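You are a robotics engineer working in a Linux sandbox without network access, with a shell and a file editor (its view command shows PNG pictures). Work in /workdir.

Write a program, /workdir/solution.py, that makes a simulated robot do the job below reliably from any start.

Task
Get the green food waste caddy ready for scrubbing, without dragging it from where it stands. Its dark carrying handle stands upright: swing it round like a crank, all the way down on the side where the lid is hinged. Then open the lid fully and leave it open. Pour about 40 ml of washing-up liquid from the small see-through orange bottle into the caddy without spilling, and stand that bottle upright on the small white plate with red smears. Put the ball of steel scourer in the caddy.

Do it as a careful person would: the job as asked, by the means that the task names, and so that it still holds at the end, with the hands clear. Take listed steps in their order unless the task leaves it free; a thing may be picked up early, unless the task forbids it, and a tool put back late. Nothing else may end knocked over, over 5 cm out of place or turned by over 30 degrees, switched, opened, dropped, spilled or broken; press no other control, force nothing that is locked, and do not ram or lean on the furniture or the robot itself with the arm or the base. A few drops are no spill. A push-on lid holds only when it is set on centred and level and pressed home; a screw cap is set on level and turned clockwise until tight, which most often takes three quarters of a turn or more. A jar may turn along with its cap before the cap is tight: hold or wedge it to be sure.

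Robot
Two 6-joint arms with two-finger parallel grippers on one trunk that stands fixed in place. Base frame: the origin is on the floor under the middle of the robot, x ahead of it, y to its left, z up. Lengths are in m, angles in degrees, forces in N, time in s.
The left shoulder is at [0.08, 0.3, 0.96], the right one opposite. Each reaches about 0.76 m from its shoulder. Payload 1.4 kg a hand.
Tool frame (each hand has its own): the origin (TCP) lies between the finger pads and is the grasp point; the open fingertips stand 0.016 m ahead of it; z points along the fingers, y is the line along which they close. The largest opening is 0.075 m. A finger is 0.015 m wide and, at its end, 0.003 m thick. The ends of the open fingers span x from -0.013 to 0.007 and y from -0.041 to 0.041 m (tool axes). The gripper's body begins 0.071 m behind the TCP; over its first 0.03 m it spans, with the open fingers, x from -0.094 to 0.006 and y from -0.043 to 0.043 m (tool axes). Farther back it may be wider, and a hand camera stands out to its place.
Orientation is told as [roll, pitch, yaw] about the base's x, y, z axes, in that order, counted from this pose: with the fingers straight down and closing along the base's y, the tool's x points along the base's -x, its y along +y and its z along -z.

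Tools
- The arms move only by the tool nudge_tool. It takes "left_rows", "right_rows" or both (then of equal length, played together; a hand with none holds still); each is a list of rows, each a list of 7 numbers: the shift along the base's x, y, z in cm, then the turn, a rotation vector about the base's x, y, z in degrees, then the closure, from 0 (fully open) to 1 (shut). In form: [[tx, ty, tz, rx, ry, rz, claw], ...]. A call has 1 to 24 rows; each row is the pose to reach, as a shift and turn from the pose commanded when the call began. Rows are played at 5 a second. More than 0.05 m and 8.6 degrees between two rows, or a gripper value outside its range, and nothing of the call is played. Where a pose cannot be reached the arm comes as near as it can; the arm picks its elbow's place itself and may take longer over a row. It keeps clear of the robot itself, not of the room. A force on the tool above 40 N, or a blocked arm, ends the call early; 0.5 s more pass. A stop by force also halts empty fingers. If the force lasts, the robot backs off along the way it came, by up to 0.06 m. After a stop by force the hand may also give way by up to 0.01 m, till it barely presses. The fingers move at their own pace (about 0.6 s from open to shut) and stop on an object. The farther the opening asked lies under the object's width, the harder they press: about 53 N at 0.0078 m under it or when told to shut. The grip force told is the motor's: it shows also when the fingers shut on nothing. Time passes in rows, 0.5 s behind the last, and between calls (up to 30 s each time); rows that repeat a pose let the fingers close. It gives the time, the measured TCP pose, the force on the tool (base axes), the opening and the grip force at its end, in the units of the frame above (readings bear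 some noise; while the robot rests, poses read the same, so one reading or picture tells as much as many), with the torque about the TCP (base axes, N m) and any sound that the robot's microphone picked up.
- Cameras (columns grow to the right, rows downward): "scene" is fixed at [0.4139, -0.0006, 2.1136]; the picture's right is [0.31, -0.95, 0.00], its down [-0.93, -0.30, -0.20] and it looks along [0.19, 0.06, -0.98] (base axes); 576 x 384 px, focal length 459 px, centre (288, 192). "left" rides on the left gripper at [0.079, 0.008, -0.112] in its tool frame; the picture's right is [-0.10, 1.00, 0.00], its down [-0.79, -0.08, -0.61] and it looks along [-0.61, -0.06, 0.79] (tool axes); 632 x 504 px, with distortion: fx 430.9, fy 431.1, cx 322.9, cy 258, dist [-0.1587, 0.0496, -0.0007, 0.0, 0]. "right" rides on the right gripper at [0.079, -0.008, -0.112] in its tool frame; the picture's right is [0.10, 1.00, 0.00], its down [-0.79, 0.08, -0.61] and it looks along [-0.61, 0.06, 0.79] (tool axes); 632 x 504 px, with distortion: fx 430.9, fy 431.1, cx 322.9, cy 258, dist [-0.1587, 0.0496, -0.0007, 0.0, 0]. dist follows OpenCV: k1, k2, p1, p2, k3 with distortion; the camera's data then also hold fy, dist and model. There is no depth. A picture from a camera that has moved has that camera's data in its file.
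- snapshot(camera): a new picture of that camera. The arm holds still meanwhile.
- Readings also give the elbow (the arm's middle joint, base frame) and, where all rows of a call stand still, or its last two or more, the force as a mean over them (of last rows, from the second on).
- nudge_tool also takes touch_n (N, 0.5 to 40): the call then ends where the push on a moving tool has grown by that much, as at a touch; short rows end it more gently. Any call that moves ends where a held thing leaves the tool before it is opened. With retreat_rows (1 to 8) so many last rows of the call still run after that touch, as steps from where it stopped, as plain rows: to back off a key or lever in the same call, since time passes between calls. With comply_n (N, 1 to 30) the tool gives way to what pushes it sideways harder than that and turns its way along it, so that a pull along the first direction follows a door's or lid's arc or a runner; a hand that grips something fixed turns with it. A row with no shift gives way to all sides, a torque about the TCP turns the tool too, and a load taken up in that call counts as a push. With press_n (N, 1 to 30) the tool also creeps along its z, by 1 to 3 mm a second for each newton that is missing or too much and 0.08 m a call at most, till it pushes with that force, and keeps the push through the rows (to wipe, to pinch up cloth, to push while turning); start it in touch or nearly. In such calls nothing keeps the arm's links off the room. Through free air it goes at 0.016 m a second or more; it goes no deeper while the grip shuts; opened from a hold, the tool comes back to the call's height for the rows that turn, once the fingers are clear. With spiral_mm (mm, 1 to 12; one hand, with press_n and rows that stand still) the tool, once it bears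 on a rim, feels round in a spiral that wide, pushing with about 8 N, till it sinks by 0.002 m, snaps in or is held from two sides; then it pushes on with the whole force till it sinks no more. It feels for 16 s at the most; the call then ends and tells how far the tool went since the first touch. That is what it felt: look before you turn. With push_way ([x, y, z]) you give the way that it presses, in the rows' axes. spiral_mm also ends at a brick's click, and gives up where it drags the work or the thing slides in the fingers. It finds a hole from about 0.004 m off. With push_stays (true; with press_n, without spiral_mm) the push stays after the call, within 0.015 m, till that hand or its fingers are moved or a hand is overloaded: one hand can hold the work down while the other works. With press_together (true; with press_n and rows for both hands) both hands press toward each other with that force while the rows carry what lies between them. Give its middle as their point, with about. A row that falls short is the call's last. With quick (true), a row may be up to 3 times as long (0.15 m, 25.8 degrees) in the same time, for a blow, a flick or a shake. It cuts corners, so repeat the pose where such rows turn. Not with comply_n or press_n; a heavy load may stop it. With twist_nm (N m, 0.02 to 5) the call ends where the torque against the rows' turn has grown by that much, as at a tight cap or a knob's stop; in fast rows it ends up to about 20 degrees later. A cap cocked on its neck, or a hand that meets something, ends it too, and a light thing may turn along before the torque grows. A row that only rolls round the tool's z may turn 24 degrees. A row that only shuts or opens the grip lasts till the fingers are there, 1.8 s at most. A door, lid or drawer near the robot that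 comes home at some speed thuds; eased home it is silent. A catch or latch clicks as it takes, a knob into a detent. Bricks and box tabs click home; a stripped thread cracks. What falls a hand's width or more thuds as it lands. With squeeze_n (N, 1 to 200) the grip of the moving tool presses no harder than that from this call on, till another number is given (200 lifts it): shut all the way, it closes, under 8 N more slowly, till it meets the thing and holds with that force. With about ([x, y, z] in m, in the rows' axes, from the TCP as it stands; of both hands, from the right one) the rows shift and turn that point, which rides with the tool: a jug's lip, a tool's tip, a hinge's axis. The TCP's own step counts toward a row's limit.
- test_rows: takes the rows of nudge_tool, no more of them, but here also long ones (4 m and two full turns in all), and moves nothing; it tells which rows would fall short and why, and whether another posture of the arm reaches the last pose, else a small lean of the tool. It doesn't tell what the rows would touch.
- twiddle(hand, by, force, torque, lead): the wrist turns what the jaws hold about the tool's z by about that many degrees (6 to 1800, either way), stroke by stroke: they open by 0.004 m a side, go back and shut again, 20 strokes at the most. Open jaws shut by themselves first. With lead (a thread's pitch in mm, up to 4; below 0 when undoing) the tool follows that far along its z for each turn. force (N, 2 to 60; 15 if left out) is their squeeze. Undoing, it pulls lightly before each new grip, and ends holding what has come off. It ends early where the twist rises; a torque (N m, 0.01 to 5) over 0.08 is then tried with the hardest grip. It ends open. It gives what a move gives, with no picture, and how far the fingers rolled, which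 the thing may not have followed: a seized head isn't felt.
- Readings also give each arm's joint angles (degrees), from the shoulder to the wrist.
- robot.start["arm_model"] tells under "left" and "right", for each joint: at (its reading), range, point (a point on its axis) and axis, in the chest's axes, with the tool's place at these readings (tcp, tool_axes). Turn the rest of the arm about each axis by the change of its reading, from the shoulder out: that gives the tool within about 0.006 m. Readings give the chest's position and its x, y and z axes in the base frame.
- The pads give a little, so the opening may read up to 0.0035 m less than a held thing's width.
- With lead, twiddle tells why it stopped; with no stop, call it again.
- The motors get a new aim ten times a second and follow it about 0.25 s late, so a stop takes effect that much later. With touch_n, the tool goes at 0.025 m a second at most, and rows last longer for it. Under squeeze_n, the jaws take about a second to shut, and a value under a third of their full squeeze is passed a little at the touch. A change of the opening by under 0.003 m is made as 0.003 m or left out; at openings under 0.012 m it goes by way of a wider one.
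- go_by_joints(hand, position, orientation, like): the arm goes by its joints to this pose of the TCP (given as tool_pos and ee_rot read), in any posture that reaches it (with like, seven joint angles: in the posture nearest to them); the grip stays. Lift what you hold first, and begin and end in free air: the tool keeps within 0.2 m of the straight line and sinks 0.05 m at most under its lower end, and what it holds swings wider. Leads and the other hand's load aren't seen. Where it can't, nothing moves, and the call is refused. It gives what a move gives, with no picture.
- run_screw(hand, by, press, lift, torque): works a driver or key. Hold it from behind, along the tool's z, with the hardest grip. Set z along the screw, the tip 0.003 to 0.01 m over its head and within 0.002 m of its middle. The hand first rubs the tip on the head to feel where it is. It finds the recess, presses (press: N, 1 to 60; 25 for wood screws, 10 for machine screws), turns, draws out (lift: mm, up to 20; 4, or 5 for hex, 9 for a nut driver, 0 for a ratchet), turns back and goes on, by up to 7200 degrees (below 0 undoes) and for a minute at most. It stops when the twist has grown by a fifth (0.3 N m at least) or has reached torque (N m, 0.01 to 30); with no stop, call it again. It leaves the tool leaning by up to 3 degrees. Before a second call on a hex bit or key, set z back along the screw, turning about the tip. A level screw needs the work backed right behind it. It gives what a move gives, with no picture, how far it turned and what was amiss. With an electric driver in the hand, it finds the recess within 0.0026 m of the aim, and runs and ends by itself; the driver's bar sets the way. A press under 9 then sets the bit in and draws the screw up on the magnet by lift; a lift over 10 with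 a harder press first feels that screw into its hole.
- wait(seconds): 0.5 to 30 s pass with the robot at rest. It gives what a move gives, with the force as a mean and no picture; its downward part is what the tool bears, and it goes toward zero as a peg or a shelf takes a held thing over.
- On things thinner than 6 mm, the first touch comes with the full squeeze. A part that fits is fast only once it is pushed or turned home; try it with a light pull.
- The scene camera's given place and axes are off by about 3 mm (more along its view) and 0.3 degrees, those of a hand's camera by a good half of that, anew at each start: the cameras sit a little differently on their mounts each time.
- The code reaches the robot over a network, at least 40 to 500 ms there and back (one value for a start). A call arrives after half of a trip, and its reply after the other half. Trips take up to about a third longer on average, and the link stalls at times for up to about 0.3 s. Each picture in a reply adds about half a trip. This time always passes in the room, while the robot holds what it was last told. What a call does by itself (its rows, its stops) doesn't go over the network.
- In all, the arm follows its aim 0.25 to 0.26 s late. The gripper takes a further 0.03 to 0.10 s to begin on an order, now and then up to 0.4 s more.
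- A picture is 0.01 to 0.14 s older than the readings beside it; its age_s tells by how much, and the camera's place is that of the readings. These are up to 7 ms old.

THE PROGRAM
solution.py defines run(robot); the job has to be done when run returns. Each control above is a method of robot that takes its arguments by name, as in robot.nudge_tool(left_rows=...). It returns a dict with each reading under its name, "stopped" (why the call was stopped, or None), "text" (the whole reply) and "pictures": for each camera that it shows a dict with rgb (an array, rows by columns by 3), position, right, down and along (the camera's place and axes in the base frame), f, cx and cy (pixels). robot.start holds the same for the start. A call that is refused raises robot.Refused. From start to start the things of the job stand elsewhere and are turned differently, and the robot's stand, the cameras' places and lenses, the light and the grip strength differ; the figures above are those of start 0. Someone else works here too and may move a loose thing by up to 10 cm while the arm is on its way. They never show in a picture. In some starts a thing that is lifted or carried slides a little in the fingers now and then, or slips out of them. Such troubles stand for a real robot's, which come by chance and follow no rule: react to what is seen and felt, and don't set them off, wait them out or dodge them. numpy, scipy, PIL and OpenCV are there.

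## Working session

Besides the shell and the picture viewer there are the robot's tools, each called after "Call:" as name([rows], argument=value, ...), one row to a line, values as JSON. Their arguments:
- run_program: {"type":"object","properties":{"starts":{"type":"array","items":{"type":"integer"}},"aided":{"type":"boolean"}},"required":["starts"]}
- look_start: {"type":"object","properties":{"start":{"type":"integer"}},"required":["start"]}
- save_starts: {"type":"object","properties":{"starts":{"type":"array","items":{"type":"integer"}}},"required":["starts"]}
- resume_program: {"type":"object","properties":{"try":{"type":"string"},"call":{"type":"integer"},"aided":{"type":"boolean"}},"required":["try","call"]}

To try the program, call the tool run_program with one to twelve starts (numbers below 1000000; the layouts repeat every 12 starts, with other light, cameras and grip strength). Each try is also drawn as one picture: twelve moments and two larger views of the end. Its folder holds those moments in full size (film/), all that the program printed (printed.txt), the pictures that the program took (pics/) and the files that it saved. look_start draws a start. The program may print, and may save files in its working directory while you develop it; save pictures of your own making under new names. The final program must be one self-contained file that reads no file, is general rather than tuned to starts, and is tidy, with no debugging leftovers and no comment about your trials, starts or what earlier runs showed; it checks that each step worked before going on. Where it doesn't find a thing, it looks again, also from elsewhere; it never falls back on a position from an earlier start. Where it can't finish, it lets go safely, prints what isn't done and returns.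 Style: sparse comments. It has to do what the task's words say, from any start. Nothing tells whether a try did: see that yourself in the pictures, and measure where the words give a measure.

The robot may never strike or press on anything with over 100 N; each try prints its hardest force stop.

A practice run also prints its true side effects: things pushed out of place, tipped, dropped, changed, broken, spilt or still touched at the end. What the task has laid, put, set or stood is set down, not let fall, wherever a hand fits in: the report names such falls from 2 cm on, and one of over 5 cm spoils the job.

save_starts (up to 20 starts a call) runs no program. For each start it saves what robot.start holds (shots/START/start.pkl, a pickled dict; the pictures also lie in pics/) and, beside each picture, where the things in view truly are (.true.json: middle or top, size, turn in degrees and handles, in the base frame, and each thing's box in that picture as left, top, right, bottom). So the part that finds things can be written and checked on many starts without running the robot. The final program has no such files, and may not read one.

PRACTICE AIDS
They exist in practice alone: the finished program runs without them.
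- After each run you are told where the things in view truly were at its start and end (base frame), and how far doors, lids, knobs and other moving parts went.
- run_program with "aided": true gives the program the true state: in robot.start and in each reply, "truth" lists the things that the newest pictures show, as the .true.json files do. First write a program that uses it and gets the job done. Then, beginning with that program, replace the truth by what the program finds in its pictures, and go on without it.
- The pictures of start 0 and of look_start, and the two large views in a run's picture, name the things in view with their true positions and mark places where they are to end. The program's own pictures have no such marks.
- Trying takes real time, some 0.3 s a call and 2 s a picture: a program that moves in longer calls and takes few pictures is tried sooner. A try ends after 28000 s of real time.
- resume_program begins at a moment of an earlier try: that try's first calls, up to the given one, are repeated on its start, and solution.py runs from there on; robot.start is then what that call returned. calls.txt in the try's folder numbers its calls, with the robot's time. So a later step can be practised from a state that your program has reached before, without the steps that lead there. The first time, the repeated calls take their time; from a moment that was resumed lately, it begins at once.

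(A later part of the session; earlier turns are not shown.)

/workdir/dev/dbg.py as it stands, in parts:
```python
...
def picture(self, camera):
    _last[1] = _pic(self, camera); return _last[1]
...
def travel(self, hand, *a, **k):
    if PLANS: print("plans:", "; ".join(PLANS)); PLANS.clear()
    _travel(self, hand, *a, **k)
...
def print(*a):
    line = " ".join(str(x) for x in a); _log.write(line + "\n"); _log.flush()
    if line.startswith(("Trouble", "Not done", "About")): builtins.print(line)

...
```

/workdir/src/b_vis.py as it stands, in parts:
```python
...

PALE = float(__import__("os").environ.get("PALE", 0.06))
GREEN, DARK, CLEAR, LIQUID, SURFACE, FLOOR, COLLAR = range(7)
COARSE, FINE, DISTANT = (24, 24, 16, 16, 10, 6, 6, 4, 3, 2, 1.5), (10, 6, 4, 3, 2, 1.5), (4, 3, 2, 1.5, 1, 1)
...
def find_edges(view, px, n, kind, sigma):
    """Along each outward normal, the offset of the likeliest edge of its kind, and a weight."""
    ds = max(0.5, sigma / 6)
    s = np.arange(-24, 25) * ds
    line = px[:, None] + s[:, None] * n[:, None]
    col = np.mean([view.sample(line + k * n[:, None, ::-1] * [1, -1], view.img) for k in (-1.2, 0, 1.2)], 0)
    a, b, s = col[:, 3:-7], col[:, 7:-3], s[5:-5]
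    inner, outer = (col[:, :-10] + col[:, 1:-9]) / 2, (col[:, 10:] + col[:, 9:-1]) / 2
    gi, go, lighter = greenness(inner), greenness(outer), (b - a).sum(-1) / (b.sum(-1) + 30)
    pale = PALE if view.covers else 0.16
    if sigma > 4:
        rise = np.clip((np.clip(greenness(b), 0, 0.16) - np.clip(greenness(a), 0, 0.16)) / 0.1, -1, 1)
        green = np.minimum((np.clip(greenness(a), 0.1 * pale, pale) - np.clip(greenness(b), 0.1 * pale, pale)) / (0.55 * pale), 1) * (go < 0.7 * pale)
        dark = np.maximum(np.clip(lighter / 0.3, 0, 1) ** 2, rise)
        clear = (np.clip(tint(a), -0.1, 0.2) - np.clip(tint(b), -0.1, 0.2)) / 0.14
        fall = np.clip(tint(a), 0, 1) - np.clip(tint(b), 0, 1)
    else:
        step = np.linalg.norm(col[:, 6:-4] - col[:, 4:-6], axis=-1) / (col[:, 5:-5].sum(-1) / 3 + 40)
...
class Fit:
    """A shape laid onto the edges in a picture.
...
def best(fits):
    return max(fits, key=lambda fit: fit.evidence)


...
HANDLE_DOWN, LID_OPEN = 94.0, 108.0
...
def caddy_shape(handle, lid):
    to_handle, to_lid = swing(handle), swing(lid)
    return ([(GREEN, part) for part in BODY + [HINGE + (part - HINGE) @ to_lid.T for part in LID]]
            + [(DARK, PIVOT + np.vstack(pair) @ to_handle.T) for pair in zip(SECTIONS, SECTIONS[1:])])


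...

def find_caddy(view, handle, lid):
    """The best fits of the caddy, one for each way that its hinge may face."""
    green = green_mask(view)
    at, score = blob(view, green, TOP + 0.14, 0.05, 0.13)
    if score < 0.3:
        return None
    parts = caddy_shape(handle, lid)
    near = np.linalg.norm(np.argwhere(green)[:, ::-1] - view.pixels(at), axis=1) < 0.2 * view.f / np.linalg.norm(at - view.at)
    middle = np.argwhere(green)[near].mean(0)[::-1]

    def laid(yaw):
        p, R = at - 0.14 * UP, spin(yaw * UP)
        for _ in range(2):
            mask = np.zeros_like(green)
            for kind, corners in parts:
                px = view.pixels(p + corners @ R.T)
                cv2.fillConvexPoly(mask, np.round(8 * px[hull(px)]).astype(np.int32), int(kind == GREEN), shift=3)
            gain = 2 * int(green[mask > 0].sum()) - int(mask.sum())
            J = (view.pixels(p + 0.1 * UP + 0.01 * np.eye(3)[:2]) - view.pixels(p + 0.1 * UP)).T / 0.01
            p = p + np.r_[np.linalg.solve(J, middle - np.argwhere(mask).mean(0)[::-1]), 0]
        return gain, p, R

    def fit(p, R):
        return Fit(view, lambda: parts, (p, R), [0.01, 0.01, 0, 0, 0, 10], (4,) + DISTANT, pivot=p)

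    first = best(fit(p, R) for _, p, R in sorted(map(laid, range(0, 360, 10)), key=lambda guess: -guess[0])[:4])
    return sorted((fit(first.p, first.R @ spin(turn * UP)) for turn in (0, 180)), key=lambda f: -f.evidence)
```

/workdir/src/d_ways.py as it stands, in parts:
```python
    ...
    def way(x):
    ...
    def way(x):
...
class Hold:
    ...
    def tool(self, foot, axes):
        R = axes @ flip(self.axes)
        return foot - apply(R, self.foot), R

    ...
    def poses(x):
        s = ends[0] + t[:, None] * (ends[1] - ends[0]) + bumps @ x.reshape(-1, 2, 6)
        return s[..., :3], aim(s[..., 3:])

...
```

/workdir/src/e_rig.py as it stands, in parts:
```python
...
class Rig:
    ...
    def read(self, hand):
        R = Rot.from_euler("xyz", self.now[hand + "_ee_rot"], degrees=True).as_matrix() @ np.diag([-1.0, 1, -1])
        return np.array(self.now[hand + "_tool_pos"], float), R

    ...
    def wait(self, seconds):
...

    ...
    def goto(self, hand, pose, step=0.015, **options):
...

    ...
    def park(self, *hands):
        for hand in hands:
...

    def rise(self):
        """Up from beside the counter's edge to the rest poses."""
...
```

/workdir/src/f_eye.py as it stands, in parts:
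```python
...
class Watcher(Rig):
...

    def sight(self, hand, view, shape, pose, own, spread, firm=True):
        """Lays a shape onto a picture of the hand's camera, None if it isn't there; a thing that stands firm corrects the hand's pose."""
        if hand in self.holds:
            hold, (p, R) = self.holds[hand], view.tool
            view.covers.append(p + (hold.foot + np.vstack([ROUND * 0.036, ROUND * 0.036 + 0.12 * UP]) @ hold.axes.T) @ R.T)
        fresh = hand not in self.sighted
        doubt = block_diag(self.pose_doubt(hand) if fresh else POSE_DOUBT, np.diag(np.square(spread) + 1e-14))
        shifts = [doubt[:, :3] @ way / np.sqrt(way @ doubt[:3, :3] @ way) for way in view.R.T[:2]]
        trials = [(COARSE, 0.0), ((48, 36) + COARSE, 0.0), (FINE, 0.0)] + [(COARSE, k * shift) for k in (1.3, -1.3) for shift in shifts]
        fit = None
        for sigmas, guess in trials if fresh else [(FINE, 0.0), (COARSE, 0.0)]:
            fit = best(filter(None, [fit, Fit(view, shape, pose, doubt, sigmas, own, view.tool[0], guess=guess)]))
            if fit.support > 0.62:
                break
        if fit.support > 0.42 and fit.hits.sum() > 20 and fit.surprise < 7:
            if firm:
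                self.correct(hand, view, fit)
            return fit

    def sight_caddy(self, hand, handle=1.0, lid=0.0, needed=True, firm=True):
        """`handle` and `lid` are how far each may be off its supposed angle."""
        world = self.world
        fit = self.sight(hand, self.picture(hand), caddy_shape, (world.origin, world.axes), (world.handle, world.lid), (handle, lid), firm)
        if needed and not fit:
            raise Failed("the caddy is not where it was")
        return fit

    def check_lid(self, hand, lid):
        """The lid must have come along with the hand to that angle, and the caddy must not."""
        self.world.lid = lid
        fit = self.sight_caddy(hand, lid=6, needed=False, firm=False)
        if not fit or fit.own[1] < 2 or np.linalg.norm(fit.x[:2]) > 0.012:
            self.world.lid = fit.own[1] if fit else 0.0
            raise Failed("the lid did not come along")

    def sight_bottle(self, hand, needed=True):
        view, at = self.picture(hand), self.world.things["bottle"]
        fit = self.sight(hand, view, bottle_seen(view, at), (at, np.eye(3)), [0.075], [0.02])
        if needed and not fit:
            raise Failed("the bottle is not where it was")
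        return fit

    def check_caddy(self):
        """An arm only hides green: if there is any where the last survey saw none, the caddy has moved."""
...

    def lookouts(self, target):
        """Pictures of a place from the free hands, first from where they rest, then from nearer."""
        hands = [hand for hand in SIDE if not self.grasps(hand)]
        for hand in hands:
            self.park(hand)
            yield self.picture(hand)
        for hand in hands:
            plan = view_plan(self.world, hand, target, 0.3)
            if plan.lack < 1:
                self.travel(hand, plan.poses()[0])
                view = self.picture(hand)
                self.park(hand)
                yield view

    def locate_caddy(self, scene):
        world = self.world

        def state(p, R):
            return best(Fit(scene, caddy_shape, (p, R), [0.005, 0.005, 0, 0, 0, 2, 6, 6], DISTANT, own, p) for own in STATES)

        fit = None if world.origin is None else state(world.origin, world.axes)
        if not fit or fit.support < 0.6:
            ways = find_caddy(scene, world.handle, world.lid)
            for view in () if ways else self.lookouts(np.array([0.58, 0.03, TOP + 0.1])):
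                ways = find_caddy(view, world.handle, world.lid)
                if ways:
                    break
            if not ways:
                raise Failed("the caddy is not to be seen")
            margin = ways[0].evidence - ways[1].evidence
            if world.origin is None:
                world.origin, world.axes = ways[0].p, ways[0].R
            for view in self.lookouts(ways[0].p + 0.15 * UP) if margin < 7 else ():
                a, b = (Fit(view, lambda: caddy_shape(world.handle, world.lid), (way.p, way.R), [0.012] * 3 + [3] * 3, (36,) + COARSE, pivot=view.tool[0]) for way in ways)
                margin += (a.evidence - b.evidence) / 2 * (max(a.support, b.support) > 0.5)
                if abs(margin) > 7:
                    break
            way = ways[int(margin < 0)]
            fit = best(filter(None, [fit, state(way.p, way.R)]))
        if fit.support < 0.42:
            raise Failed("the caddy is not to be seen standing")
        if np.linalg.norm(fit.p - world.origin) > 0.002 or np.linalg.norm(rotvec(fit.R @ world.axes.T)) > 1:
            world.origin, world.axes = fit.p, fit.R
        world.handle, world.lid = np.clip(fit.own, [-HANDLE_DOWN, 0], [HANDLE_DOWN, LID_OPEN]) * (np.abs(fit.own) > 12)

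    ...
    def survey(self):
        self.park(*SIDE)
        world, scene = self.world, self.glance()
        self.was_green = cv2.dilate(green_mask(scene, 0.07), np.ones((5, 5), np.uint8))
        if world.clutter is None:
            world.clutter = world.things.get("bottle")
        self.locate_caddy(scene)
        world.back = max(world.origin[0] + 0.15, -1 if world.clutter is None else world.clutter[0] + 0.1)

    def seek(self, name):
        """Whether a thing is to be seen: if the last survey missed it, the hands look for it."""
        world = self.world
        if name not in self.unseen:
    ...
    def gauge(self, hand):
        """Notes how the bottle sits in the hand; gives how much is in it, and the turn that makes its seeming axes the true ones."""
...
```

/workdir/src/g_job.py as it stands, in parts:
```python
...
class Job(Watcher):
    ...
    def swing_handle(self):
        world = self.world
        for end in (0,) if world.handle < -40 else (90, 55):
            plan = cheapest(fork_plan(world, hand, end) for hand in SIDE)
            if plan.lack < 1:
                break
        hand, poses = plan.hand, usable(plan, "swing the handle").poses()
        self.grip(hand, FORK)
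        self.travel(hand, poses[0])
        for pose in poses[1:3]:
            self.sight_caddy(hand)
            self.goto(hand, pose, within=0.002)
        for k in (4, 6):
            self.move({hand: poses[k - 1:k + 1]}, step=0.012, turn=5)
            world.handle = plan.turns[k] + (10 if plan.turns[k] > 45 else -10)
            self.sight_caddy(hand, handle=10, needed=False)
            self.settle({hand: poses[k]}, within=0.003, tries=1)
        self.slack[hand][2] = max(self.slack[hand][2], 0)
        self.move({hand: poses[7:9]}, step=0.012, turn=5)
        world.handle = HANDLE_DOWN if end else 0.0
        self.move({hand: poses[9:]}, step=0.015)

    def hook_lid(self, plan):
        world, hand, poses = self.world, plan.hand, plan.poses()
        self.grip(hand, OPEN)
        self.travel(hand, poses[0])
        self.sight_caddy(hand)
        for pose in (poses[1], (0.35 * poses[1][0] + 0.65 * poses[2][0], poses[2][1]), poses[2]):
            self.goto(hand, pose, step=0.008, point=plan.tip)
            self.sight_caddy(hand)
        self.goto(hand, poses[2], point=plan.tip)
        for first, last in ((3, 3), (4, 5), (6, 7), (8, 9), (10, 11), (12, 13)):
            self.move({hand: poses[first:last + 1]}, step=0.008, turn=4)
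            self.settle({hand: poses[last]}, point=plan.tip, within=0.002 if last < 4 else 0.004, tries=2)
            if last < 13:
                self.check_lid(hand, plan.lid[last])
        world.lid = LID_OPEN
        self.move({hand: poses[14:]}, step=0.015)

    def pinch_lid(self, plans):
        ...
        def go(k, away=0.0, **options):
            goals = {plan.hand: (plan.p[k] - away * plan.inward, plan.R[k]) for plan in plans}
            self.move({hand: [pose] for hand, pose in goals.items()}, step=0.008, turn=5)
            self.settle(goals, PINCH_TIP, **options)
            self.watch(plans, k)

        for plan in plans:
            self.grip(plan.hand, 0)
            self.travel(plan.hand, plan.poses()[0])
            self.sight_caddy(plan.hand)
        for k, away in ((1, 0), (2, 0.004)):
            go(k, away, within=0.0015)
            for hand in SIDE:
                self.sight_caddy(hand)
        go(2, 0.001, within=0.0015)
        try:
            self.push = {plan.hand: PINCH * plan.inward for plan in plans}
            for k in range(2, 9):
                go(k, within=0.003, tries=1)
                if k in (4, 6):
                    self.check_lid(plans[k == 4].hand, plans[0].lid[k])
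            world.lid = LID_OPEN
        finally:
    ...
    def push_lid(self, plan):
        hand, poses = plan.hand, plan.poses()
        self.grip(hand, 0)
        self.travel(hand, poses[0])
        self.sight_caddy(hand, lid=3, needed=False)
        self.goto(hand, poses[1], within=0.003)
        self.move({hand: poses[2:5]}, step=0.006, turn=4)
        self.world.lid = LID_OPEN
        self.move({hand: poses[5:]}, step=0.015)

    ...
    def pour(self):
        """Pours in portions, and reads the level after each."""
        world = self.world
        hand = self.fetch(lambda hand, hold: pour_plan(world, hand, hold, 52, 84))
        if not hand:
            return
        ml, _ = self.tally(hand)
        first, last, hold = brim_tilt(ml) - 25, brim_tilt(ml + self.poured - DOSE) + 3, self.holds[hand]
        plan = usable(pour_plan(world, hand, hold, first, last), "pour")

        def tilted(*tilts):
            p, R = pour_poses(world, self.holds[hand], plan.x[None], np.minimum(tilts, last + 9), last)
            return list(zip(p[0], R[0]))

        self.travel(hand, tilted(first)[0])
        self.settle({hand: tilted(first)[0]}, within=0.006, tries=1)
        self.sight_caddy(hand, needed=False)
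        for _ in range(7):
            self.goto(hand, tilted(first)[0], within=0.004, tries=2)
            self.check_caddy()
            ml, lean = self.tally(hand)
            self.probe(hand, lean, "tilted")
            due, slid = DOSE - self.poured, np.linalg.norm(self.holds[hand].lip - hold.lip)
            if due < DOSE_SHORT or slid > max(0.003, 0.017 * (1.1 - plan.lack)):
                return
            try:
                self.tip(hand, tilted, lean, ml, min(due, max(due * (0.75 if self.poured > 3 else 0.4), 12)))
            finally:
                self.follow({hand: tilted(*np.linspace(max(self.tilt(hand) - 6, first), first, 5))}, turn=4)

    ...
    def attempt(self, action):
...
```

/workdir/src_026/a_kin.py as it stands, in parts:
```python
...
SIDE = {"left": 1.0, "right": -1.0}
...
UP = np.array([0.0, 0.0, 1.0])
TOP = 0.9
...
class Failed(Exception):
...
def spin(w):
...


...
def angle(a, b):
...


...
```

```bash
cd /workdir && python3 - <<'EOF'
import re
def sub(f, a, b):
    s = open(f).read(); assert s.count(a) == 1, (f, a, s.count(a)); open(f, 'w').write(s.replace(a, b))
sub('src/b_vis.py', 'PALE = float(__import__("os").environ.get("PALE", 0.06))\n', '')
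sub('src/b_vis.py', 'pale = PALE if view.covers else 0.16', 'pale = 0.063 if view.covers else 0.16')
E = 'src/f_eye.py'
sub(E, '''    def sight(self, hand, view, shape, pose, own, spread, firm=True):''', '''    def sight(self, hand, view, shape, pose, owns, spread, firm=True):''')
sub(E, '''            fit = best(filter(None, [fit, Fit(view, shape, pose, doubt, sigmas, own, view.tool[0], guess=guess)]))
''', '''            fit = best(filter(None, [fit] + [Fit(view, shape, pose, doubt, sigmas, own, view.tool[0], guess=guess) for own in owns]))
''')
sub(E, 'if fit.support > 0.42 and fit.hits.sum() > 20', 'if fit.support > (0.42 if fresh else 0.34) and fit.hits.sum() > 20')
sub(E, '''    def sight_caddy(self, hand, handle=1.0, lid=0.0, needed=True, firm=True):
        """`handle` and `lid` are how far each may be off its supposed angle."""
        world = self.world
        fit = self.sight(hand, self.picture(hand), caddy_shape, (world.origin, world.axes), (world.handle, world.lid), (handle, lid), firm)
''', '''    def sight_caddy(self, hand, handle=1.0, lid=0.0, needed=False):
        """`handle` and `lid` are how far each may be off its supposed angle."""
        world = self.world
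        fit = self.sight(hand, self.picture(hand), caddy_shape, (world.origin, world.axes), [(world.handle, world.lid)], (handle, lid))
''')
sub(E, '''        self.world.lid = lid
        fit = self.sight_caddy(hand, lid=6, needed=False, firm=False)
        if not fit or fit.own[1] < 2 or np.linalg.norm(fit.x[:2]) > 0.012:
            self.world.lid = fit.own[1] if fit else 0.0
            raise Failed("the lid did not come along")
''', '''        world = self.world
        owns = [(world.handle, guess) for guess in (lid, 0, LID_OPEN)]
        fit = self.sight(hand, self.picture(hand), caddy_shape, (world.origin, world.axes), owns, (1, 6), firm=False)
        world.lid = fit.own[1] if fit else lid
        if (world.lid < 2 or np.linalg.norm(fit.x[:2]) > 0.012) if fit else lid < 60:
            raise Failed("the lid did not come along")
''')
sub(E, '(at, np.eye(3)), [0.075], [0.02])', '(at, np.eye(3)), [[0.075]], [0.02])')
sub(E, '''            ways = find_caddy(scene, world.handle, world.lid)
            for view in () if ways else self.lookouts(np.array([0.58, 0.03, TOP + 0.1])):
                ways = find_caddy(view, world.handle, world.lid)
''', '''            states = [(world.handle, world.lid)] + ([(HANDLE_DOWN, 0), (HANDLE_DOWN, LID_OPEN)] if fit else [])
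            ways = find_caddy(scene, states)
            for view in () if ways else self.lookouts(np.array([0.58, 0.03, TOP + 0.1])):
                ways = find_caddy(view, states)
''')
sub(E, 'Fit(view, lambda: caddy_shape(world.handle, world.lid), (way.p, way.R)', 'Fit(view, way.shape, (way.p, way.R)')
sub(E, 'if fit.support < 0.42:\n            raise Failed("the caddy is not to be seen standing")', 'if fit.support < 0.52:\n            raise Failed("the caddy is not to be seen standing")')
sub(E, '''        world.back = max(world.origin[0] + 0.15, -1 if world.clutter is None else world.clutter[0] + 0.1)
''', '''        world.back = max(world.origin[0] + 0.15, -1 if world.clutter is None else world.clutter[0] + 0.1)
        for hand in SIDE:
            if not self.bias[hand].any():
                self.sight_caddy(hand)
''')
V = 'src/b_vis.py'
sub(V, 'def find_caddy(view, handle, lid):\n    """The best fits of the caddy, one for each way that its hinge may face."""', 'def find_caddy(view, states):\n    """The best fits of the caddy in one of these states of handle and lid, one for each way that its hinge may face."""')
sub(V, '    parts = caddy_shape(handle, lid)\n', '')
sub(V, 'def laid(yaw):', 'def laid(parts, yaw):')
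sub(V, '''    def fit(p, R):
        return Fit(view, lambda: parts, (p, R), [0.01, 0.01, 0, 0, 0, 10], (4,) + DISTANT, pivot=p)

    first = best(fit(p, R) for _, p, R in sorted(map(laid, range(0, 360, 10)), key=lambda guess: -guess[0])[:4])
    return sorted((fit(first.p, first.R @ spin(turn * UP)) for turn in (0, 180)), key=lambda f: -f.evidence)''', '''    def fit(parts, p, R):
        return Fit(view, lambda: parts, (p, R), [0.01, 0.01, 0, 0, 0, 10], (4,) + DISTANT, pivot=p)

    first = best(fit(parts, p, R) for parts in (caddy_shape(*state) for state in states)
                 for _, p, R in sorted((laid(parts, yaw) for yaw in range(0, 360, 10)), key=lambda guess: -guess[0])[:4])
    return sorted((fit(first.shape(), first.p, first.R @ spin(turn * UP)) for turn in (0, 180)), key=lambda f: -f.evidence)''')
J = 'src/g_job.py'
sub(J, '''        for pose in poses[1:3]:
            self.sight_caddy(hand)
''', '''        for pose in poses[1:3]:
            self.sight_caddy(hand) or self.check_caddy()
''')
sub(J, 'self.sight_caddy(hand, handle=10, needed=False)', 'self.sight_caddy(hand, handle=10)')
sub(J, '''        self.travel(hand, poses[0])
        self.sight_caddy(hand)
        for pose in (poses[1]''', '''        self.travel(hand, poses[0])
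        self.sight_caddy(hand) or self.check_caddy()
        for pose in (poses[1]''')
sub(J, '''            self.goto(hand, pose, step=0.008, point=plan.tip)
            self.sight_caddy(hand)
''', '''            self.goto(hand, pose, step=0.008, point=plan.tip)
            self.sight_caddy(hand, needed=hand not in self.sighted)
''')
sub(J, '            self.sight_caddy(plan.hand)\n', '            self.sight_caddy(plan.hand) or self.check_caddy()\n')
sub(J, '''            for hand in SIDE:
                self.sight_caddy(hand)
''', '''            for hand in SIDE:
                self.sight_caddy(hand, needed=hand not in self.sighted)
''')
sub(J, 'self.sight_caddy(hand, lid=3, needed=False)', 'self.sight_caddy(hand, lid=3) or self.check_caddy()')
s = open(J).read().replace('self.sight_caddy(hand, needed=False)', 'self.sight_caddy(hand)'); open(J, 'w').write(s)
EOF
grep -n "sight_caddy\|find_caddy" src/*.py dev/g*.py dev/all.py t*.py | cut -c1-170; cat dev/g3.py | head -30; cat dev/r2.py
```

```text
src/b_vis.py:408:def find_caddy(view, states):
src/f_eye.py:34:    def sight_caddy(self, hand, handle=1.0, lid=0.0, needed=False):
src/f_eye.py:89:            ways = find_caddy(scene, states)
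src/f_eye.py:91:                ways = find_caddy(view, states)
src/f_eye.py:139:                self.sight_caddy(hand)
src/g_job.py:26:            self.sight_caddy(hand) or self.check_caddy()
src/g_job.py:31:            self.sight_caddy(hand, handle=10)
src/g_job.py:42:        self.sight_caddy(hand) or self.check_caddy()
src/g_job.py:45:            self.sight_caddy(hand, needed=hand not in self.sighted)
src/g_job.py:67:            self.sight_caddy(plan.hand) or self.check_caddy()
src/g_job.py:71:                self.sight_caddy(hand, needed=hand not in self.sighted)
src/g_job.py:90:        self.sight_caddy(hand, lid=3) or self.check_caddy()
src/g_job.py:226:        self.sight_caddy(hand)
src/g_job.py:272:        self.sight_caddy(hand)
t4.py:10:            j.sight_caddy(cam, handle=10 if 1 < abs(w.handle) < 85 else 1, lid=6 if 1 < w.lid < 100 else 0, needed=False); ft=last[0]
exec(open('/workdir/dev/g2.py').read())
import re,pickle,os
def series(run):
    """gauge pictures of a run: (number, view, group of constant volume, fresh grip?)"""
    snaps={}; cnt={}
    for l in open(f'/workdir/runs/{run}/moves.txt'):
        m=re.match(r'\d+ snap (\w+) #(\d+)',l)
        if m: c=m.group(1); cnt[c]=cnt.get(c,0)+1; snaps[c,int(m.group(2))]=pics(run,c)[cnt[c]]
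    out=[]; g=0; fresh=True; mounts={}
    for l in open(f'/workdir/runs/{run}/log.txt'):
        if 'course' in l: g+=1
        if 'bot ok' in l: fresh=True
        m=re.match(r'#(\d+) t\d+ gauge.* gap ([\d.]+)',l)
        if m and float(m.group(2))>60:
            n=int(m.group(1)); hand=[h for h in SIDE if (h,n) in snaps][0]
            if hand not in mounts: mounts[hand]=mount_of(hv(pics(run,hand)[0],hand,.0749,0),.0749)
            out.append((n,hv(snaps[hand,n],hand,.0664,mounts[hand]),g,fresh)); fresh=False
    return out
def trial(runs,fn,verbose=True):
    for run in runs:
        line=[];last=0
        for n,v,g,fresh in series(run):
            if fresh: h=mk(.066,20)
            fit=fn(v,h); p,R=v.tool; h=Hold((fit.p - p) @ R, R.T @ fit.R, True); up=upward(*fit.own[1:3]); tl=angle(up,UP)>35
            t=1e3*(p-fit.p)@fit.R
            line.append(('| ' if g!=last else '')+('*' if fresh else '')+('(%.0f)'%volume(fit.own[0],up) if tl else '%.1f'%volume(fit.own[0],up))+('[%.1f %.1f %.0f]'%(t[0],t[2],np.degrees(np.arcsin(-fit.R[:,2]@R[:,2]))) if verbose else '')); last=g
        print(run[-2:],' '.join(line),flush=True)
def main(robot):
    j = Job(robot); j.parked = set(SIDE); j.world.handle, j.world.lid = 94., 108.; j.mind_arms()
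    j.work()
```

```bash
cd /workdir && python3 - <<'EOF'
def sub(f, a, b):
    s = open(f).read(); assert s.count(a) == 1, (f, a, s.count(a)); open(f, 'w').write(s.replace(a, b))
J = 'src/g_job.py'; E = 'src/f_eye.py'
s = open(J).read().replace('needed=hand not in self.sighted', 'needed=True'); open(J, 'w').write(s)
sub(J, '''        self.travel(hand, poses[0])
        for pose in poses[1:3]:
            self.sight_caddy(hand) or self.check_caddy()
            self.goto(hand, pose, within=0.002)
''', '''        self.approach(hand, poses[0])
        self.goto(hand, poses[1], within=0.002)
        self.sight_caddy(hand, needed=hand not in self.sighted)
        self.goto(hand, poses[2], within=0.002)
''')
sub(J, '''        self.travel(hand, poses[0])
        self.sight_caddy(hand) or self.check_caddy()
''', '''        self.approach(hand, poses[0])
''')
sub(J, '''            self.travel(plan.hand, plan.poses()[0])
            self.sight_caddy(plan.hand) or self.check_caddy()
''', '''            self.approach(plan.hand, plan.poses()[0])
''')
sub(J, '''        self.travel(hand, poses[0])
        self.sight_caddy(hand, lid=3) or self.check_caddy()
''', '''        self.approach(hand, poses[0], lid=3)
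''')
sub(E, '''    def lookouts(self, target):''', '''    def approach(self, hand, pose, lid=0.0):
        """Brings a hand before the caddy and makes sure that it still stands there."""
        self.travel(hand, pose)
        if not self.sight_caddy(hand, lid=lid):
            self.check_caddy()

    def lookouts(self, target):''')
EOF
cat > dev/r7.py <<'EOF'
def main(robot):
    j = Job(robot); j.rise(); j.survey(); j.swing_handle(); j.survey()
    for _ in range(4):
        j.attempt(j.pour)
        if j.poured > 35: break
        if not j.holds: j.survey()
    print("About %.1f" % j.poured)
    j.park(*SIDE); j.wait(3)
    for h in list(j.holds):
        for _ in range(2): print("About upright %.1f" % j.gauge(h)[0])
EOF
./build.sh dev/r7.py
```

```text
built
```

Call:
run_program(starts=[48,53,56,58], aided=true)

```text
start 48: the program ran to its end; ended at 141 s after 92 calls; force stops 0; side effects: caddy tipped; spilled 53 ml or g; powder was pushed out of place; caddy was pushed out of place; soap bottle is still touched; something was spilt; picture: runs/035_start48/film.png
truly, at the start (base frame, m): food waste caddy handle middle [0.691, 0.137, 1.105], turned to 0.0 degrees (shut -94.0, open 94.0); food waste caddy lid middle [0.69, 0.136, 1.065], turned to -0.0 degrees (shut 0.0, open 108.0); washing-up liquid bottle middle [0.638, -0.152, 0.969], turned 17.0 degrees; side plate middle [0.454, -0.181, 0.91], turned 5.0 degrees; steel scourer middle [0.516, 0.335, 0.912], turned 87.0 degrees; right pan cupboard door middle [0.402, 0.116, 0.51], turned to 0.0 degrees (shut 0.0, open 108.0); crumpled paper towel middle [0.751, -0.267, 0.918], its own corners [[0.705, -0.213, 0.9], [0.807, -0.304, 0.892], [0.825, -0.269, 0.9], [0.715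, -0.204, 0.902]], 55% lying open
truly, at the end (base frame, m): food waste caddy handle middle [0.55, 0.119, 0.922], turned to 44.1 degrees (shut -94.0, open 94.0); food waste caddy lid middle [0.542, 0.128, 0.975], turned to 10.6 degrees (shut 0.0, open 108.0); washing-up liquid bottle middle [0.382, 0.418, 1.112], turned 66.0 degrees; food waste caddy middle [0.483, 0.207, 0.961], turned 36.0 degrees; side plate middle [0.454, -0.181, 0.91], turned 5.0 degrees; steel scourer middle [0.516, 0.335, 0.912], turned 87.0 degrees; powder lid middle [0.63, -0.13, 1.124], turned 141.0 degrees
truly, parts that move: food waste caddy handle turns from -94 (shut) to 94 (open) degrees: 0 at the start, -94 to 50 on the way, 44.1 at the end; food waste caddy lid turns from 0 (shut) to 108 (open) degrees: -0 at the start, -0 to 15.9 on the way, 10.6 at the end; right pan cupboard door turns from 0 (shut) to 108 (open) degrees: 0 at the start, 0 to 0 on the way, 0 at the end; soap pump slides from 0 (shut) to 9 (open) mm: -0 at the start, -0 to -0 on the way, -0 at the end
Trouble: the caddy is not where it was
Trouble: the caddy is not where it was
About 42.9
About upright 230.1
About upright 230.4

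start 53: the program ran to its end; ended at 140 s after 101 calls; force stops 0; side effects: caddy tipped; spilled 41 ml or g; caddy was pushed out of place; soap bottle is still touched; something was spilt; picture: runs/035_start53/film.png
truly, at the start (base frame, m): food waste caddy handle middle [0.515, 0.024, 1.105], turned to 0.0 degrees (shut -94.0, open 94.0); food waste caddy lid middle [0.516, 0.025, 1.065], turned to -0.0 degrees (shut 0.0, open 108.0); washing-up liquid bottle middle [0.588, -0.332, 0.969], turned 103.0 degrees; food waste caddy middle [0.516, 0.024, 0.979], turned 177.0 degrees; side plate middle [0.43, -0.3, 0.91], turned -90.0 degrees; steel scourer middle [0.395, 0.235, 0.912], turned 93.0 degrees
truly, at the end (base frame, m): food waste caddy handle middle [0.564, -0.152, 0.922], turned to -43.8 degrees (shut -94.0, open 94.0); food waste caddy lid middle [0.566, -0.141, 0.972], turned to 10.4 degrees (shut 0.0, open 108.0); washing-up liquid bottle middle [0.373, -0.417, 1.113], turned 54.0 degrees; food waste caddy middle [0.579, -0.043, 0.961], turned 172.0 degrees; side plate middle [0.43, -0.3, 0.91], turned -90.0 degrees; steel scourer middle [0.395, 0.235, 0.912], turned 93.0 degrees; soap pump middle [0.703, -0.296, 1.056], slid to -0.0 (shut 0.0, open 0.009); crumpled paper towel middle [0.701, -0.367, 0.918], its own corners [[0.655, -0.313, 0.9], [0.757, -0.404, 0.892], [0.775, -0.369, 0.9], [0.665, -0.304, 0.902]], 55% lying open; clear soap dispenser middle [0.708, -0.291, 0.972], turned -70.0 degrees; powder lid middle [0.717, -0.195, 1.124], turned -18.0 degrees; scouring powder canister middle [0.717, -0.195, 1.013], turned -18.0 degrees; creased paper towel middle [0.779, -0.337, 0.932], its own corners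 [[0.775, -0.275, 0.9], [0.812, -0.366, 0.9], [0.831, -0.389, 0.961], [0.761, -0.297, 0.973]], 29% lying open
truly, parts that move: food waste caddy handle turns from -94 (shut) to 94 (open) degrees: 0 at the start, -94 to 0 on the way, -43.8 at the end; food waste caddy lid turns from 0 (shut) to 108 (open) degrees: -0 at the start, -0 to 39.1 on the way, 10.4 at the end; soap pump slides from 0 (shut) to 9 (open) mm: -0 at the start, -0 to -0 on the way, -0 at the end; hot tap turns from 0 (shut) to 90 (open) degrees: 0 at the start, 0 to 0 on the way, 0 at the end
Trouble: the caddy is not where it was
Trouble: the caddy is not where it was
About 40.8
About upright 215.7
About upright 215.7

start 56: the program ran to its end; ended at 175 s after 86 calls; force stops 0; side effects: soap bottle is still touched; picture: runs/035_start56/film.png
truly, at the start (base frame, m): food waste caddy handle middle [0.561, 0.049, 1.105], turned to 0.0 degrees (shut -94.0, open 94.0); food waste caddy lid middle [0.561, 0.048, 1.065], turned to -0.0 degrees (shut 0.0, open 108.0); washing-up liquid bottle middle [0.737, -0.237, 0.969], turned 89.0 degrees; food waste caddy middle [0.56, 0.049, 0.979], turned 29.0 degrees; side plate middle [0.539, -0.237, 0.91], turned -3.0 degrees; steel scourer middle [0.486, 0.272, 0.912], turned 178.0 degrees; carafe middle [0.628, 0.215, 0.644], turned -90.0 degrees; left pan cupboard door middle [0.502, 0.484, 0.51], turned to 0.0 degrees (shut 0.0, open 108.0)
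truly, at the end (base frame, m): food waste caddy handle middle [0.524, 0.115, 1.025], turned to -94.0 degrees (shut -94.0, open 94.0); food waste caddy lid middle [0.561, 0.048, 1.065], turned to -0.0 degrees (shut 0.0, open 108.0); washing-up liquid bottle middle [0.382, -0.412, 1.051], turned 66.0 degrees; food waste caddy middle [0.56, 0.049, 0.979], turned 29.0 degrees; side plate middle [0.539, -0.237, 0.91], turned -3.0 degrees; steel scourer middle [0.486, 0.272, 0.912], turned 178.0 degrees
truly, parts that move: food waste caddy handle turns from -94 (shut) to 94 (open) degrees: 0 at the start, -94 to 0 on the way, -94 at the end; food waste caddy lid turns from 0 (shut) to 108 (open) degrees: -0 at the start, -0 to -0 on the way, -0 at the end; left pan cupboard door turns from 0 (shut) to 108 (open) degrees: 0 at the start, 0 to 0 on the way, 0 at the end; soap pump slides from 0 (shut) to 9 (open) mm: -0 at the start, -0 to -0 on the way, -0 at the end
Trouble: a move was stopped: stopped in row 10 (right hand): the held thing left the tool; the commanded pose is now the measured one
Trouble: the level in the bottle is not to be seen
Trouble: the level in the bottle is not to be seen
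Trouble: the level in the bottle is not to be seen
About 0.0
About upright 195.6
About upright 254.5

start 58: the program ran to its end; ended at 133 s after 89 calls; force stops 0; side effects: spilled 45 ml or g; soap bottle is still touched; something was spilt; picture: runs/035_start58/film.png
truly, at the start (base frame, m): food waste caddy handle middle [0.504, 0.094, 1.105], turned to 0.0 degrees (shut -94.0, open 94.0); food waste caddy lid middle [0.505, 0.095, 1.065], turned to -0.0 degrees (shut 0.0, open 108.0); washing-up liquid bottle middle [0.599, -0.195, 0.969], turned 159.0 degrees; food waste caddy middle [0.505, 0.094, 0.979], turned 163.0 degrees; side plate middle [0.43, -0.2, 0.91], turned -90.0 degrees; steel scourer middle [0.48, 0.323, 0.912], turned 57.0 degrees
truly, at the end (base frame, m): food waste caddy handle middle [0.482, 0.023, 1.025], turned to -94.0 degrees (shut -94.0, open 94.0); food waste caddy lid middle [0.505, 0.095, 1.065], turned to -0.0 degrees (shut 0.0, open 108.0); washing-up liquid bottle middle [0.38, -0.419, 1.123], turned 99.0 degrees; food waste caddy middle [0.505, 0.094, 0.979], turned 163.0 degrees; side plate middle [0.43, -0.2, 0.91], turned -90.0 degrees; steel scourer middle [0.48, 0.323, 0.912], turned 57.0 degrees; soap pump middle [0.703, -0.196, 1.056], slid to -0.0 (shut 0.0, open 0.009); crumpled paper towel middle [0.701, -0.267, 0.918], its own corners [[0.655, -0.213, 0.9], [0.757, -0.304, 0.892], [0.775, -0.269, 0.9], [0.665, -0.204, 0.902]], 55% lying open; hot tap middle [0.756, -0.572, 1.15], turned to 0.0 degrees (shut 0.0, open 90.0); swivel spout middle [0.734, -0.615, 1.269], turned to 0.0 degrees (shut 0.0, open 80.0); clear soap dispenser middle [0.708, -0.191, 0.972], turned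 -70.0 degrees
truly, parts that move: food waste caddy handle turns from -94 (shut) to 94 (open) degrees: 0 at the start, -94 to 0 on the way, -94 at the end; food waste caddy lid turns from 0 (shut) to 108 (open) degrees: -0 at the start, -0 to -0 on the way, -0 at the end; soap pump slides from 0 (shut) to 9 (open) mm: -0 at the start, -0 to -0 on the way, -0 at the end; hot tap turns from 0 (shut) to 90 (open) degrees: 0 at the start, 0 to 0 on the way, 0 at the end; swivel spout turns from 0 (shut) to 80 (open) degrees: 0 at the start, 0 to 0 on the way, 0 at the end
About 40.5
About upright 163.3
About upright 163.2
```

```bash
cd /workdir && for s in 48 53 56 58; do echo "== $s"; cut -c1-210 runs/035_start$s/log.txt | grep -v "^plans\|glance" ; done
```

```text
== 48
#1 t3 l cad ok sup 0.72 n 134 surp 1.1 x [ 2.4  3.4  4.3 -0.9 -1.   0.8] own [0.4 0. ] sd [4.7 2.6 3.7]
#2 t3 r cad ok sup 0.63 n 100 surp 2.0 x [-11.3   1.8 -11.7  -0.9   4.2   0.8] own [0. 0.] sd [6.4 5.4 4.6]
#3 t3 survey sup 0.63 cad [690.6 137.3] yaw -38.2 own [0. 0.]
#4 t11 l cad ok sup 0.82 n 144 surp 1.0 x [-2.5 -2.5  3.9 -0.7  0.  -0.6] own [-0.  0.] sd [1.8 1.  1. ]
#5 t15 l cad ok sup 0.84 n 155 surp 0.3 x [ 0.1 -0.8  0.1 -0.1 -0.   0.1] own [-0.1  0. ] sd [1.6 0.8 0.6]
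#6 t18 l cad ok sup 0.88 n 175 surp 0.7 x [ 1.4  2.1  0.1  0.  -0.2 -0.2] own [18.4  0. ] sd [2.4 1.  0.4]
#7 t21 l cad ok sup 0.91 n 190 surp 0.7 x [-1.6  0.1  0.2  0.2  0.3  0.4] own [71.4  0. ] sd [2.1 0.8 0.8]
#8 t29 survey sup 0.91 cad [690.6 137.3] yaw -38.2 own [93.9  1.4]
#9 t38 l bot ok sup 0.76 n 230 surp 1.7 x [-6.7  1.6  4.3 -0.9  0.2 -0.2] own [88.7] sd [1.5 1.7 1.1]
#10 t42 l bot ok sup 0.74 n 280 surp 0.8 x [-0.4 -0.6  0.1 -0.1  0.1 -0.2] own [88.7] sd [0.8 0.9 0.8]
#11 t46 l bot ok sup 0.66 n 345 surp 0.8 x [-0.1  0.8 -0.4 -0.2 -0.1  0. ] own [88.8] sd [0.4 0.5 0.6]
#12 t56 gauge sup 0.73 tcp [-5.5 -0.1 85.3 11. ] lev 88.4 ml 285.4 tilt 1.0 (thought 0.5) gap 67.0
#13 t67 l cad ok sup 0.90 n 59 surp 0.6 x [ 1.   2.   2.8 -0.  -0.2  0.2] own [93.9  0. ] sd [4.  3.  2.2]
#14 t71 gauge sup 0.71 tcp [-8.3 -0.1 82.7 10.8] lev 90.0 ml 282.6 tilt 45.4 (thought 46.2) gap 67.0
  probe true [46] seeming 46.3 leaned 45.5 tilted
  probe true [77] seeming 76.7 leaned 75.9 course 72.5/0.8 75.3/0.8 76.1/0.8 76.1/0.9 76.4/0.7 76.4/0.8
#15 t89 gauge sup 0.73 tcp [-8.2 -0.1 82.7 10.7] lev 82.2 ml 260.8 tilt 46.3 (thought 46.8) gap 67.0
round: model 17.1 got 21.8 ml 282.6 brim 71.5 late 0.5 slid 0.1
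  probe true [47] seeming 46.9 leaned 46.4 tilted
heard t94 thud
heard t95 thud, thud, thud, thud
heard t96 thud, thud, thud, thud
heard t97 thud, thud, thud, thud
heard t97 thud, thud, thud, thud
  probe true [81] seeming 78.3 leaned 77.7 course 74.8/0.9 78.0/1.1 78.0/0.8 79.0/0.8
heard t100 thud, thud, thud, thud
heard t100 thud, thud, thud, thud
heard t101 thud, thud
Trouble: the caddy is not where it was
#16 t108 gauge sup 0.75 tcp [-7.5 -0.1 80.7  1.6] lev 72.7 ml 231.5 tilt 50.3 (thought 50.9) gap 66.5
round: model 13.0 got 29.3 ml 260.8 brim 74.2 late 1.2 slid 8.8
#17 t122 l cad NO sup 0.00 n 38 surp 0.0 x [-0. -0. -0.  0.  0.  0.] own [93.9  0. ] sd [4.9 5.2 5.9]
Trouble: the caddy is not where it was
About 42.9
#18 t138 gauge sup 0.70 tcp [-7.1 -0.4 80.8  1. ] lev 71.6 ml 230.1 tilt 1.1 (thought 2.2) gap 66.5
About upright 230.1
#19 t138 gauge sup 0.71 tcp [-7.1 -0.4 81.   0.8] lev 71.7 ml 230.4 tilt 1.1 (thought 2.3) gap 66.5
About upright 230.4
== 53
#1 t2 l cad ok sup 0.75 n 144 surp 1.3 x [-7.  -6.3 -8.2 -1.3  3.3  0.1] own [-0.1  0. ] sd [2.3 3.3 3.8]
#2 t2 r cad ok sup 0.77 n 132 surp 1.3 x [-3.8  7.2 -1.5 -0.   0.2  2.2] own [0. 0.] sd [2.6 3.6 4.1]
#3 t2 survey sup 0.77 cad [523.1  20.2] yaw 176.6 own [0. 0.]
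#4 t10 l cad ok sup 0.95 n 149 surp 1.5 x [ 6.6  4.8  1.8  0.8  0.5 -0.3] own [0.2 0. ] sd [1.8 1.  0.8]
#5 t13 l cad ok sup 0.92 n 215 surp 0.9 x [ 1.6  2.1 -0.2 -0.2  0.   0.2] own [0.5 0. ] sd [1.1 0.7 0.4]
#6 t16 l cad ok sup 0.86 n 280 surp 0.5 x [-1.2 -0.8  1.1 -0.   0.  -0. ] own [21.1  0. ] sd [0.6 0.6 0.2]
#7 t18 l cad ok sup 0.88 n 253 surp 0.4 x [-0.9 -0.1  0.3  0.   0.3 -0.1] own [69.7  0. ] sd [0.9 0.8 0.2]
#8 t26 survey sup 0.92 cad [523.1  20.2] yaw 176.6 own [91.   2.6]
#9 t34 r bot ok sup 0.76 n 280 surp 0.7 x [-1.3 -0.2  0.2 -0.6 -0.6  0.2] own [80.7] sd [1.1 1.6 0.6]
#10 t38 r bot ok sup 0.73 n 343 surp 0.6 x [ 0.3  2.  -0.4  0.1 -0.2  0. ] own [81.] sd [0.7 0.8 0.3]
#11 t42 r bot ok sup 0.74 n 416 surp 0.4 x [-0.4 -1.  -0.   0.2 -0.1 -0. ] own [80.7] sd [0.3 0.4 0.1]
#12 t54 gauge sup 0.74 tcp [ 0.4 -0.3 65.  19.9] lev 79.8 ml 257.2 tilt 1.5 (thought 1.0) gap 67.3
#13 t60 r cad NO sup 0.60 n 25 surp 0.3 x [ 1.1 -0.4  0.5  0.  -0.2 -0.1] own [91.  0.] sd [3.4 5.1 3.7]
#14 t64 gauge sup 0.59 tcp [ 0.4 -0.6 64.6 19.8] lev 82.4 ml 259.0 tilt 51.7 (thought 50.4) gap 67.3
  probe true [51] seeming 50.4 leaned 51.8 tilted
  probe true [78] seeming 77.1 leaned 78.5 course 75.7/0.8 78.5/0.8 79.0/1.0 79.0/0.8 79.0/0.8
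#15 t81 gauge sup 0.53 tcp [ 0.3 -0.5 64.7 19.9] lev 78.4 ml 247.7 tilt 51.5 (thought 50.1) gap 67.3
round: model 16.0 got 11.3 ml 259.0 brim 74.4 late 0.5 slid 0.1
  probe true [51] seeming 50.2 leaned 51.6 tilted
  probe true [81] seeming 79.9 leaned 81.3 course 76.0/0.8 78.9/0.9 80.9/0.7 80.9/0.9 81.0/0.8 81.0/0.8
#16 t98 gauge sup 0.52 tcp [ 0.3 -0.5 64.6 20. ] lev 71.7 ml 228.3 tilt 51.0 (thought 49.7) gap 67.3
round: model 21.8 got 19.4 ml 247.7 brim 75.7 late -0.3 slid 0.0
  probe true [51] seeming 49.8 leaned 51.1 tilted
heard t104 thud, thud, thud, thud
  probe true [83] seeming 82.1 leaned 83.4 course 75.8/0.8 80.1/0.8 82.7/0.8
Trouble: the caddy is not where it was
#17 t117 gauge sup 0.54 tcp [ 0.4 -0.5 64.8 19.9] lev 68.4 ml 218.3 tilt 51.2 (thought 49.8) gap 67.3
round: model 10.1 got 10.1 ml 228.3 brim 77.7 late -0.7 slid 0.1
#18 t123 r cad NO sup 0.00 n 52 surp 0.0 x [ 0. -0. -0. -0.  0.  0.] own [91.  0.] sd [5.6 6.1 5.9]
Trouble: the caddy is not where it was
About 40.8
heard t134 thud, thud
#19 t138 gauge sup 0.79 tcp [ 0.6 -0.  64.9 19.9] lev 67.2 ml 215.7 tilt 0.4 (thought 1.1) gap 67.3
About upright 215.7
#20 t138 gauge sup 0.78 tcp [ 0.8 -0.  64.9 19.8] lev 67.2 ml 215.7 tilt 0.5 (thought 1.2) gap 67.3
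About upright 215.7
== 56
#1 t3 l cad ok sup 0.76 n 142 surp 1.0 x [ 0.1 -2.8  0.4  0.9 -0.6 -2.1] own [-0.1  0. ] sd [4.  4.5 3.5]
#2 t3 r cad ok sup 0.63 n 93 surp 1.5 x [ 0.8  0.1 -6.1  0.3  2.3 -1.9] own [-0.2  0. ] sd [3.9 4.9 4.3]
#3 t3 survey sup 0.63 cad [558.9  44.8] yaw 29.2 own [-0.2  0. ]
#4 t12 r cad ok sup 0.86 n 226 surp 1.5 x [ 0.9  5.3  6.5  1.4  0.2 -0.6] own [0.4 0. ] sd [0.8 1.  0.6]
#5 t16 r cad ok sup 0.89 n 245 surp 0.4 x [ 0.   0.3  0.6  0.1  0.1 -0. ] own [0.4 0. ] sd [0.6 0.9 0.3]
#6 t21 r cad ok sup 0.82 n 290 surp 0.5 x [-1.3 -0.6  0.4  0.1 -0.1 -0.2] own [21.3  0. ] sd [0.5 0.9 0.2]
#7 t23 r cad ok sup 0.79 n 216 surp 0.8 x [-2.  -1.7  0.1 -0.1  0.3  0.2] own [72.7  0. ] sd [0.7 1.3 0.3]
#8 t32 survey sup 0.92 cad [558.9  44.8] yaw 29.2 own [91.2  3.2]
#9 t40 r bot ok sup 0.69 n 278 surp 1.6 x [ 4.   7.   2.5 -0.1  0.4  0.6] own [81.6] sd [0.8 1.9 1.1]
#10 t44 r bot ok sup 0.67 n 355 surp 0.6 x [-1.7  0.2 -0.5  0.2 -0.1 -0. ] own [82.2] sd [0.4 0.9 0.4]
#11 t48 r bot ok sup 0.62 n 395 surp 1.1 x [ 0.9 -2.4  1.8 -0.1  0.7  0. ] own [81.] sd [0.3 0.4 0.4]
STOP t55 stopped in row 10 (right hand): the held thing left the tool; the commanded pose is now th []
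Trouble: a move was stopped: stopped in row 10 (right hand): the held thing left the tool; the commanded pose is now the measured one
#12 t62 gauge sup 0.45 tcp [ 5.1  0.1 79.  12.6] lev 24.5 ml 75.7 tilt 11.3 (thought 9.4) gap 22.7
#13 t70 r cad ok sup 0.96 n 88 surp 1.1 x [ 0.2 -2.3  3.5  0.3  0.1 -0.9] own [91.2  0. ] sd [2.3 0.4 1.7]
#14 t97 gauge sup 0.29 tcp [ 5.6 -1.1 87.6 19.2] lev 37.4 ml 123.6 tilt 62.8 (thought 62.1) gap 22.6
Trouble: the level in the bottle is not to be seen
#15 t129 gauge sup 0.30 tcp [ 5.4 -1.3 86.4 19.6] lev 36.7 ml 122.9 tilt 64.0 (thought 62.8) gap 22.7
Trouble: the level in the bottle is not to be seen
#16 t158 gauge sup 0.30 tcp [ 5.5 -1.1 87.6 19.5] lev 37.8 ml 126.8 tilt 65.0 (thought 63.8) gap 22.7
Trouble: the level in the bottle is not to be seen
About 0.0
#17 t170 gauge sup 0.59 tcp [ -1.4  -1.7 116.5  10.8] lev 61.1 ml 195.6 tilt 5.1 (thought 4.5) gap 22.4
About upright 195.6
#18 t170 gauge sup 0.76 tcp [  2.7  -2.4 135.6  15.1] lev 79.0 ml 254.5 tilt 8.6 (thought 0.5) gap 22.4
About upright 254.5
== 58
#1 t2 l cad ok sup 0.71 n 178 surp 1.1 x [ 6.5 -5.7  2.  -0.5 -1.  -1.2] own [-0.2  0. ] sd [2.  2.5 2.8]
#2 t2 r cad ok sup 0.73 n 107 surp 0.4 x [ 1.4  0.9 -0.3 -0.2 -0.2  0.8] own [0. 0.] sd [5.6 4.2 4.2]
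#3 t2 survey sup 0.73 cad [499.4 100.5] yaw 163.0 own [0. 0.]
#4 t10 l cad ok sup 0.78 n 233 surp 0.9 x [ 2.9 -0.8  2.3  0.2  0.2 -0. ] own [0.5 0. ] sd [1.2 1.2 0.6]
#5 t14 l cad ok sup 0.91 n 251 surp 0.7 x [ 1.4  0.8  0.3 -0.   0.1  0.3] own [0.4 0. ] sd [0.7 0.8 0.3]
#6 t20 l cad ok sup 0.74 n 363 surp 0.6 x [-1.5 -1.1  0.1  0.   0.3 -0.1] own [20.9  0. ] sd [0.5 0.7 0.1]
#7 t23 l cad ok sup 0.88 n 214 surp 0.4 x [-0.6  1.1 -0.2  0.1  0.  -0.1] own [71.3  0. ] sd [0.7 0.9 0.3]
#8 t31 survey sup 0.91 cad [499.6  98.4] yaw 162.8 own [94.2  2.9]
#9 t39 r bot ok sup 0.74 n 258 surp 1.2 x [ 3.5 -4.7  1.  -0.8 -0.7 -0.3] own [63.9] sd [1.5 1.5 0.6]
#10 t41 r bot ok sup 0.74 n 322 surp 0.7 x [ 0.1 -1.3 -0.  -0.   0.  -0. ] own [63.6] sd [0.8 0.7 0.3]
#11 t43 r bot ok sup 0.73 n 381 surp 0.7 x [ 1.  -0.1 -0.4 -0.2  0.  -0.1] own [63.6] sd [0.3 0.4 0.1]
#12 t56 gauge sup 0.67 tcp [-0.6 -0.4 66.4 20. ] lev 63.6 ml 203.8 tilt 1.9 (thought 1.9) gap 67.8
#13 t66 r cad NO sup 0.46 n 28 surp 0.7 x [ 2.  -2.7  0.8 -0.3 -0.4  0. ] own [94.  0.] sd [3.  3.4 3.5]
#14 t71 gauge sup 0.74 tcp [-0.6  0.3 66.4 20.1] lev 65.1 ml 206.9 tilt 55.8 (thought 55.5) gap 67.8
  probe true [56] seeming 55.4 leaned 55.7 tilted
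  probe true [84] seeming 83.3 leaned 83.6 course 80.9/0.8 83.6/1.0 84.1/0.8 84.1/0.8 84.1/0.8
#15 t86 gauge sup 0.73 tcp [-0.8  0.3 66.4 20.2] lev 62.2 ml 197.9 tilt 56.2 (thought 55.8) gap 67.8
round: model 15.2 got 9.0 ml 206.9 brim 79.8 late 0.5 slid 0.1
  probe true [56] seeming 55.7 leaned 56.2 tilted
  probe true [87] seeming 86.3 leaned 86.8 course 83.0/1.0 85.4/0.8 86.1/0.8 86.1/0.8 86.1/0.9
#16 t101 gauge sup 0.72 tcp [-0.9  0.4 66.5 20.2] lev 56.2 ml 178.9 tilt 56.5 (thought 56.2) gap 67.8
round: model 22.8 got 19.0 ml 197.9 brim 80.7 late -0.6 slid 0.2
  probe true [56] seeming 56.1 leaned 56.5 tilted
  probe true [87] seeming 87.2 leaned 87.5 course 83.1/0.9 85.4/0.8 86.4/0.9 86.4/0.9 86.4/0.8
#17 t117 gauge sup 0.74 tcp [-0.9  0.4 66.5 20.2] lev 52.2 ml 166.4 tilt 56.3 (thought 55.9) gap 67.8
round: model 12.2 got 12.5 ml 178.9 brim 82.5 late -1.2 slid 0.1
  probe true [56] seeming 55.9 leaned 56.3 tilted
About 40.5
#18 t131 gauge sup 0.70 tcp [-0.9  0.1 66.6 20.2] lev 51.2 ml 163.3 tilt 2.5 (thought 0.7) gap 67.8
About upright 163.3
#19 t131 gauge sup 0.70 tcp [-0.9  0.2 66.6 20.1] lev 51.2 ml 163.2 tilt 2.5 (thought 0.7) gap 67.8
About upright 163.2
```

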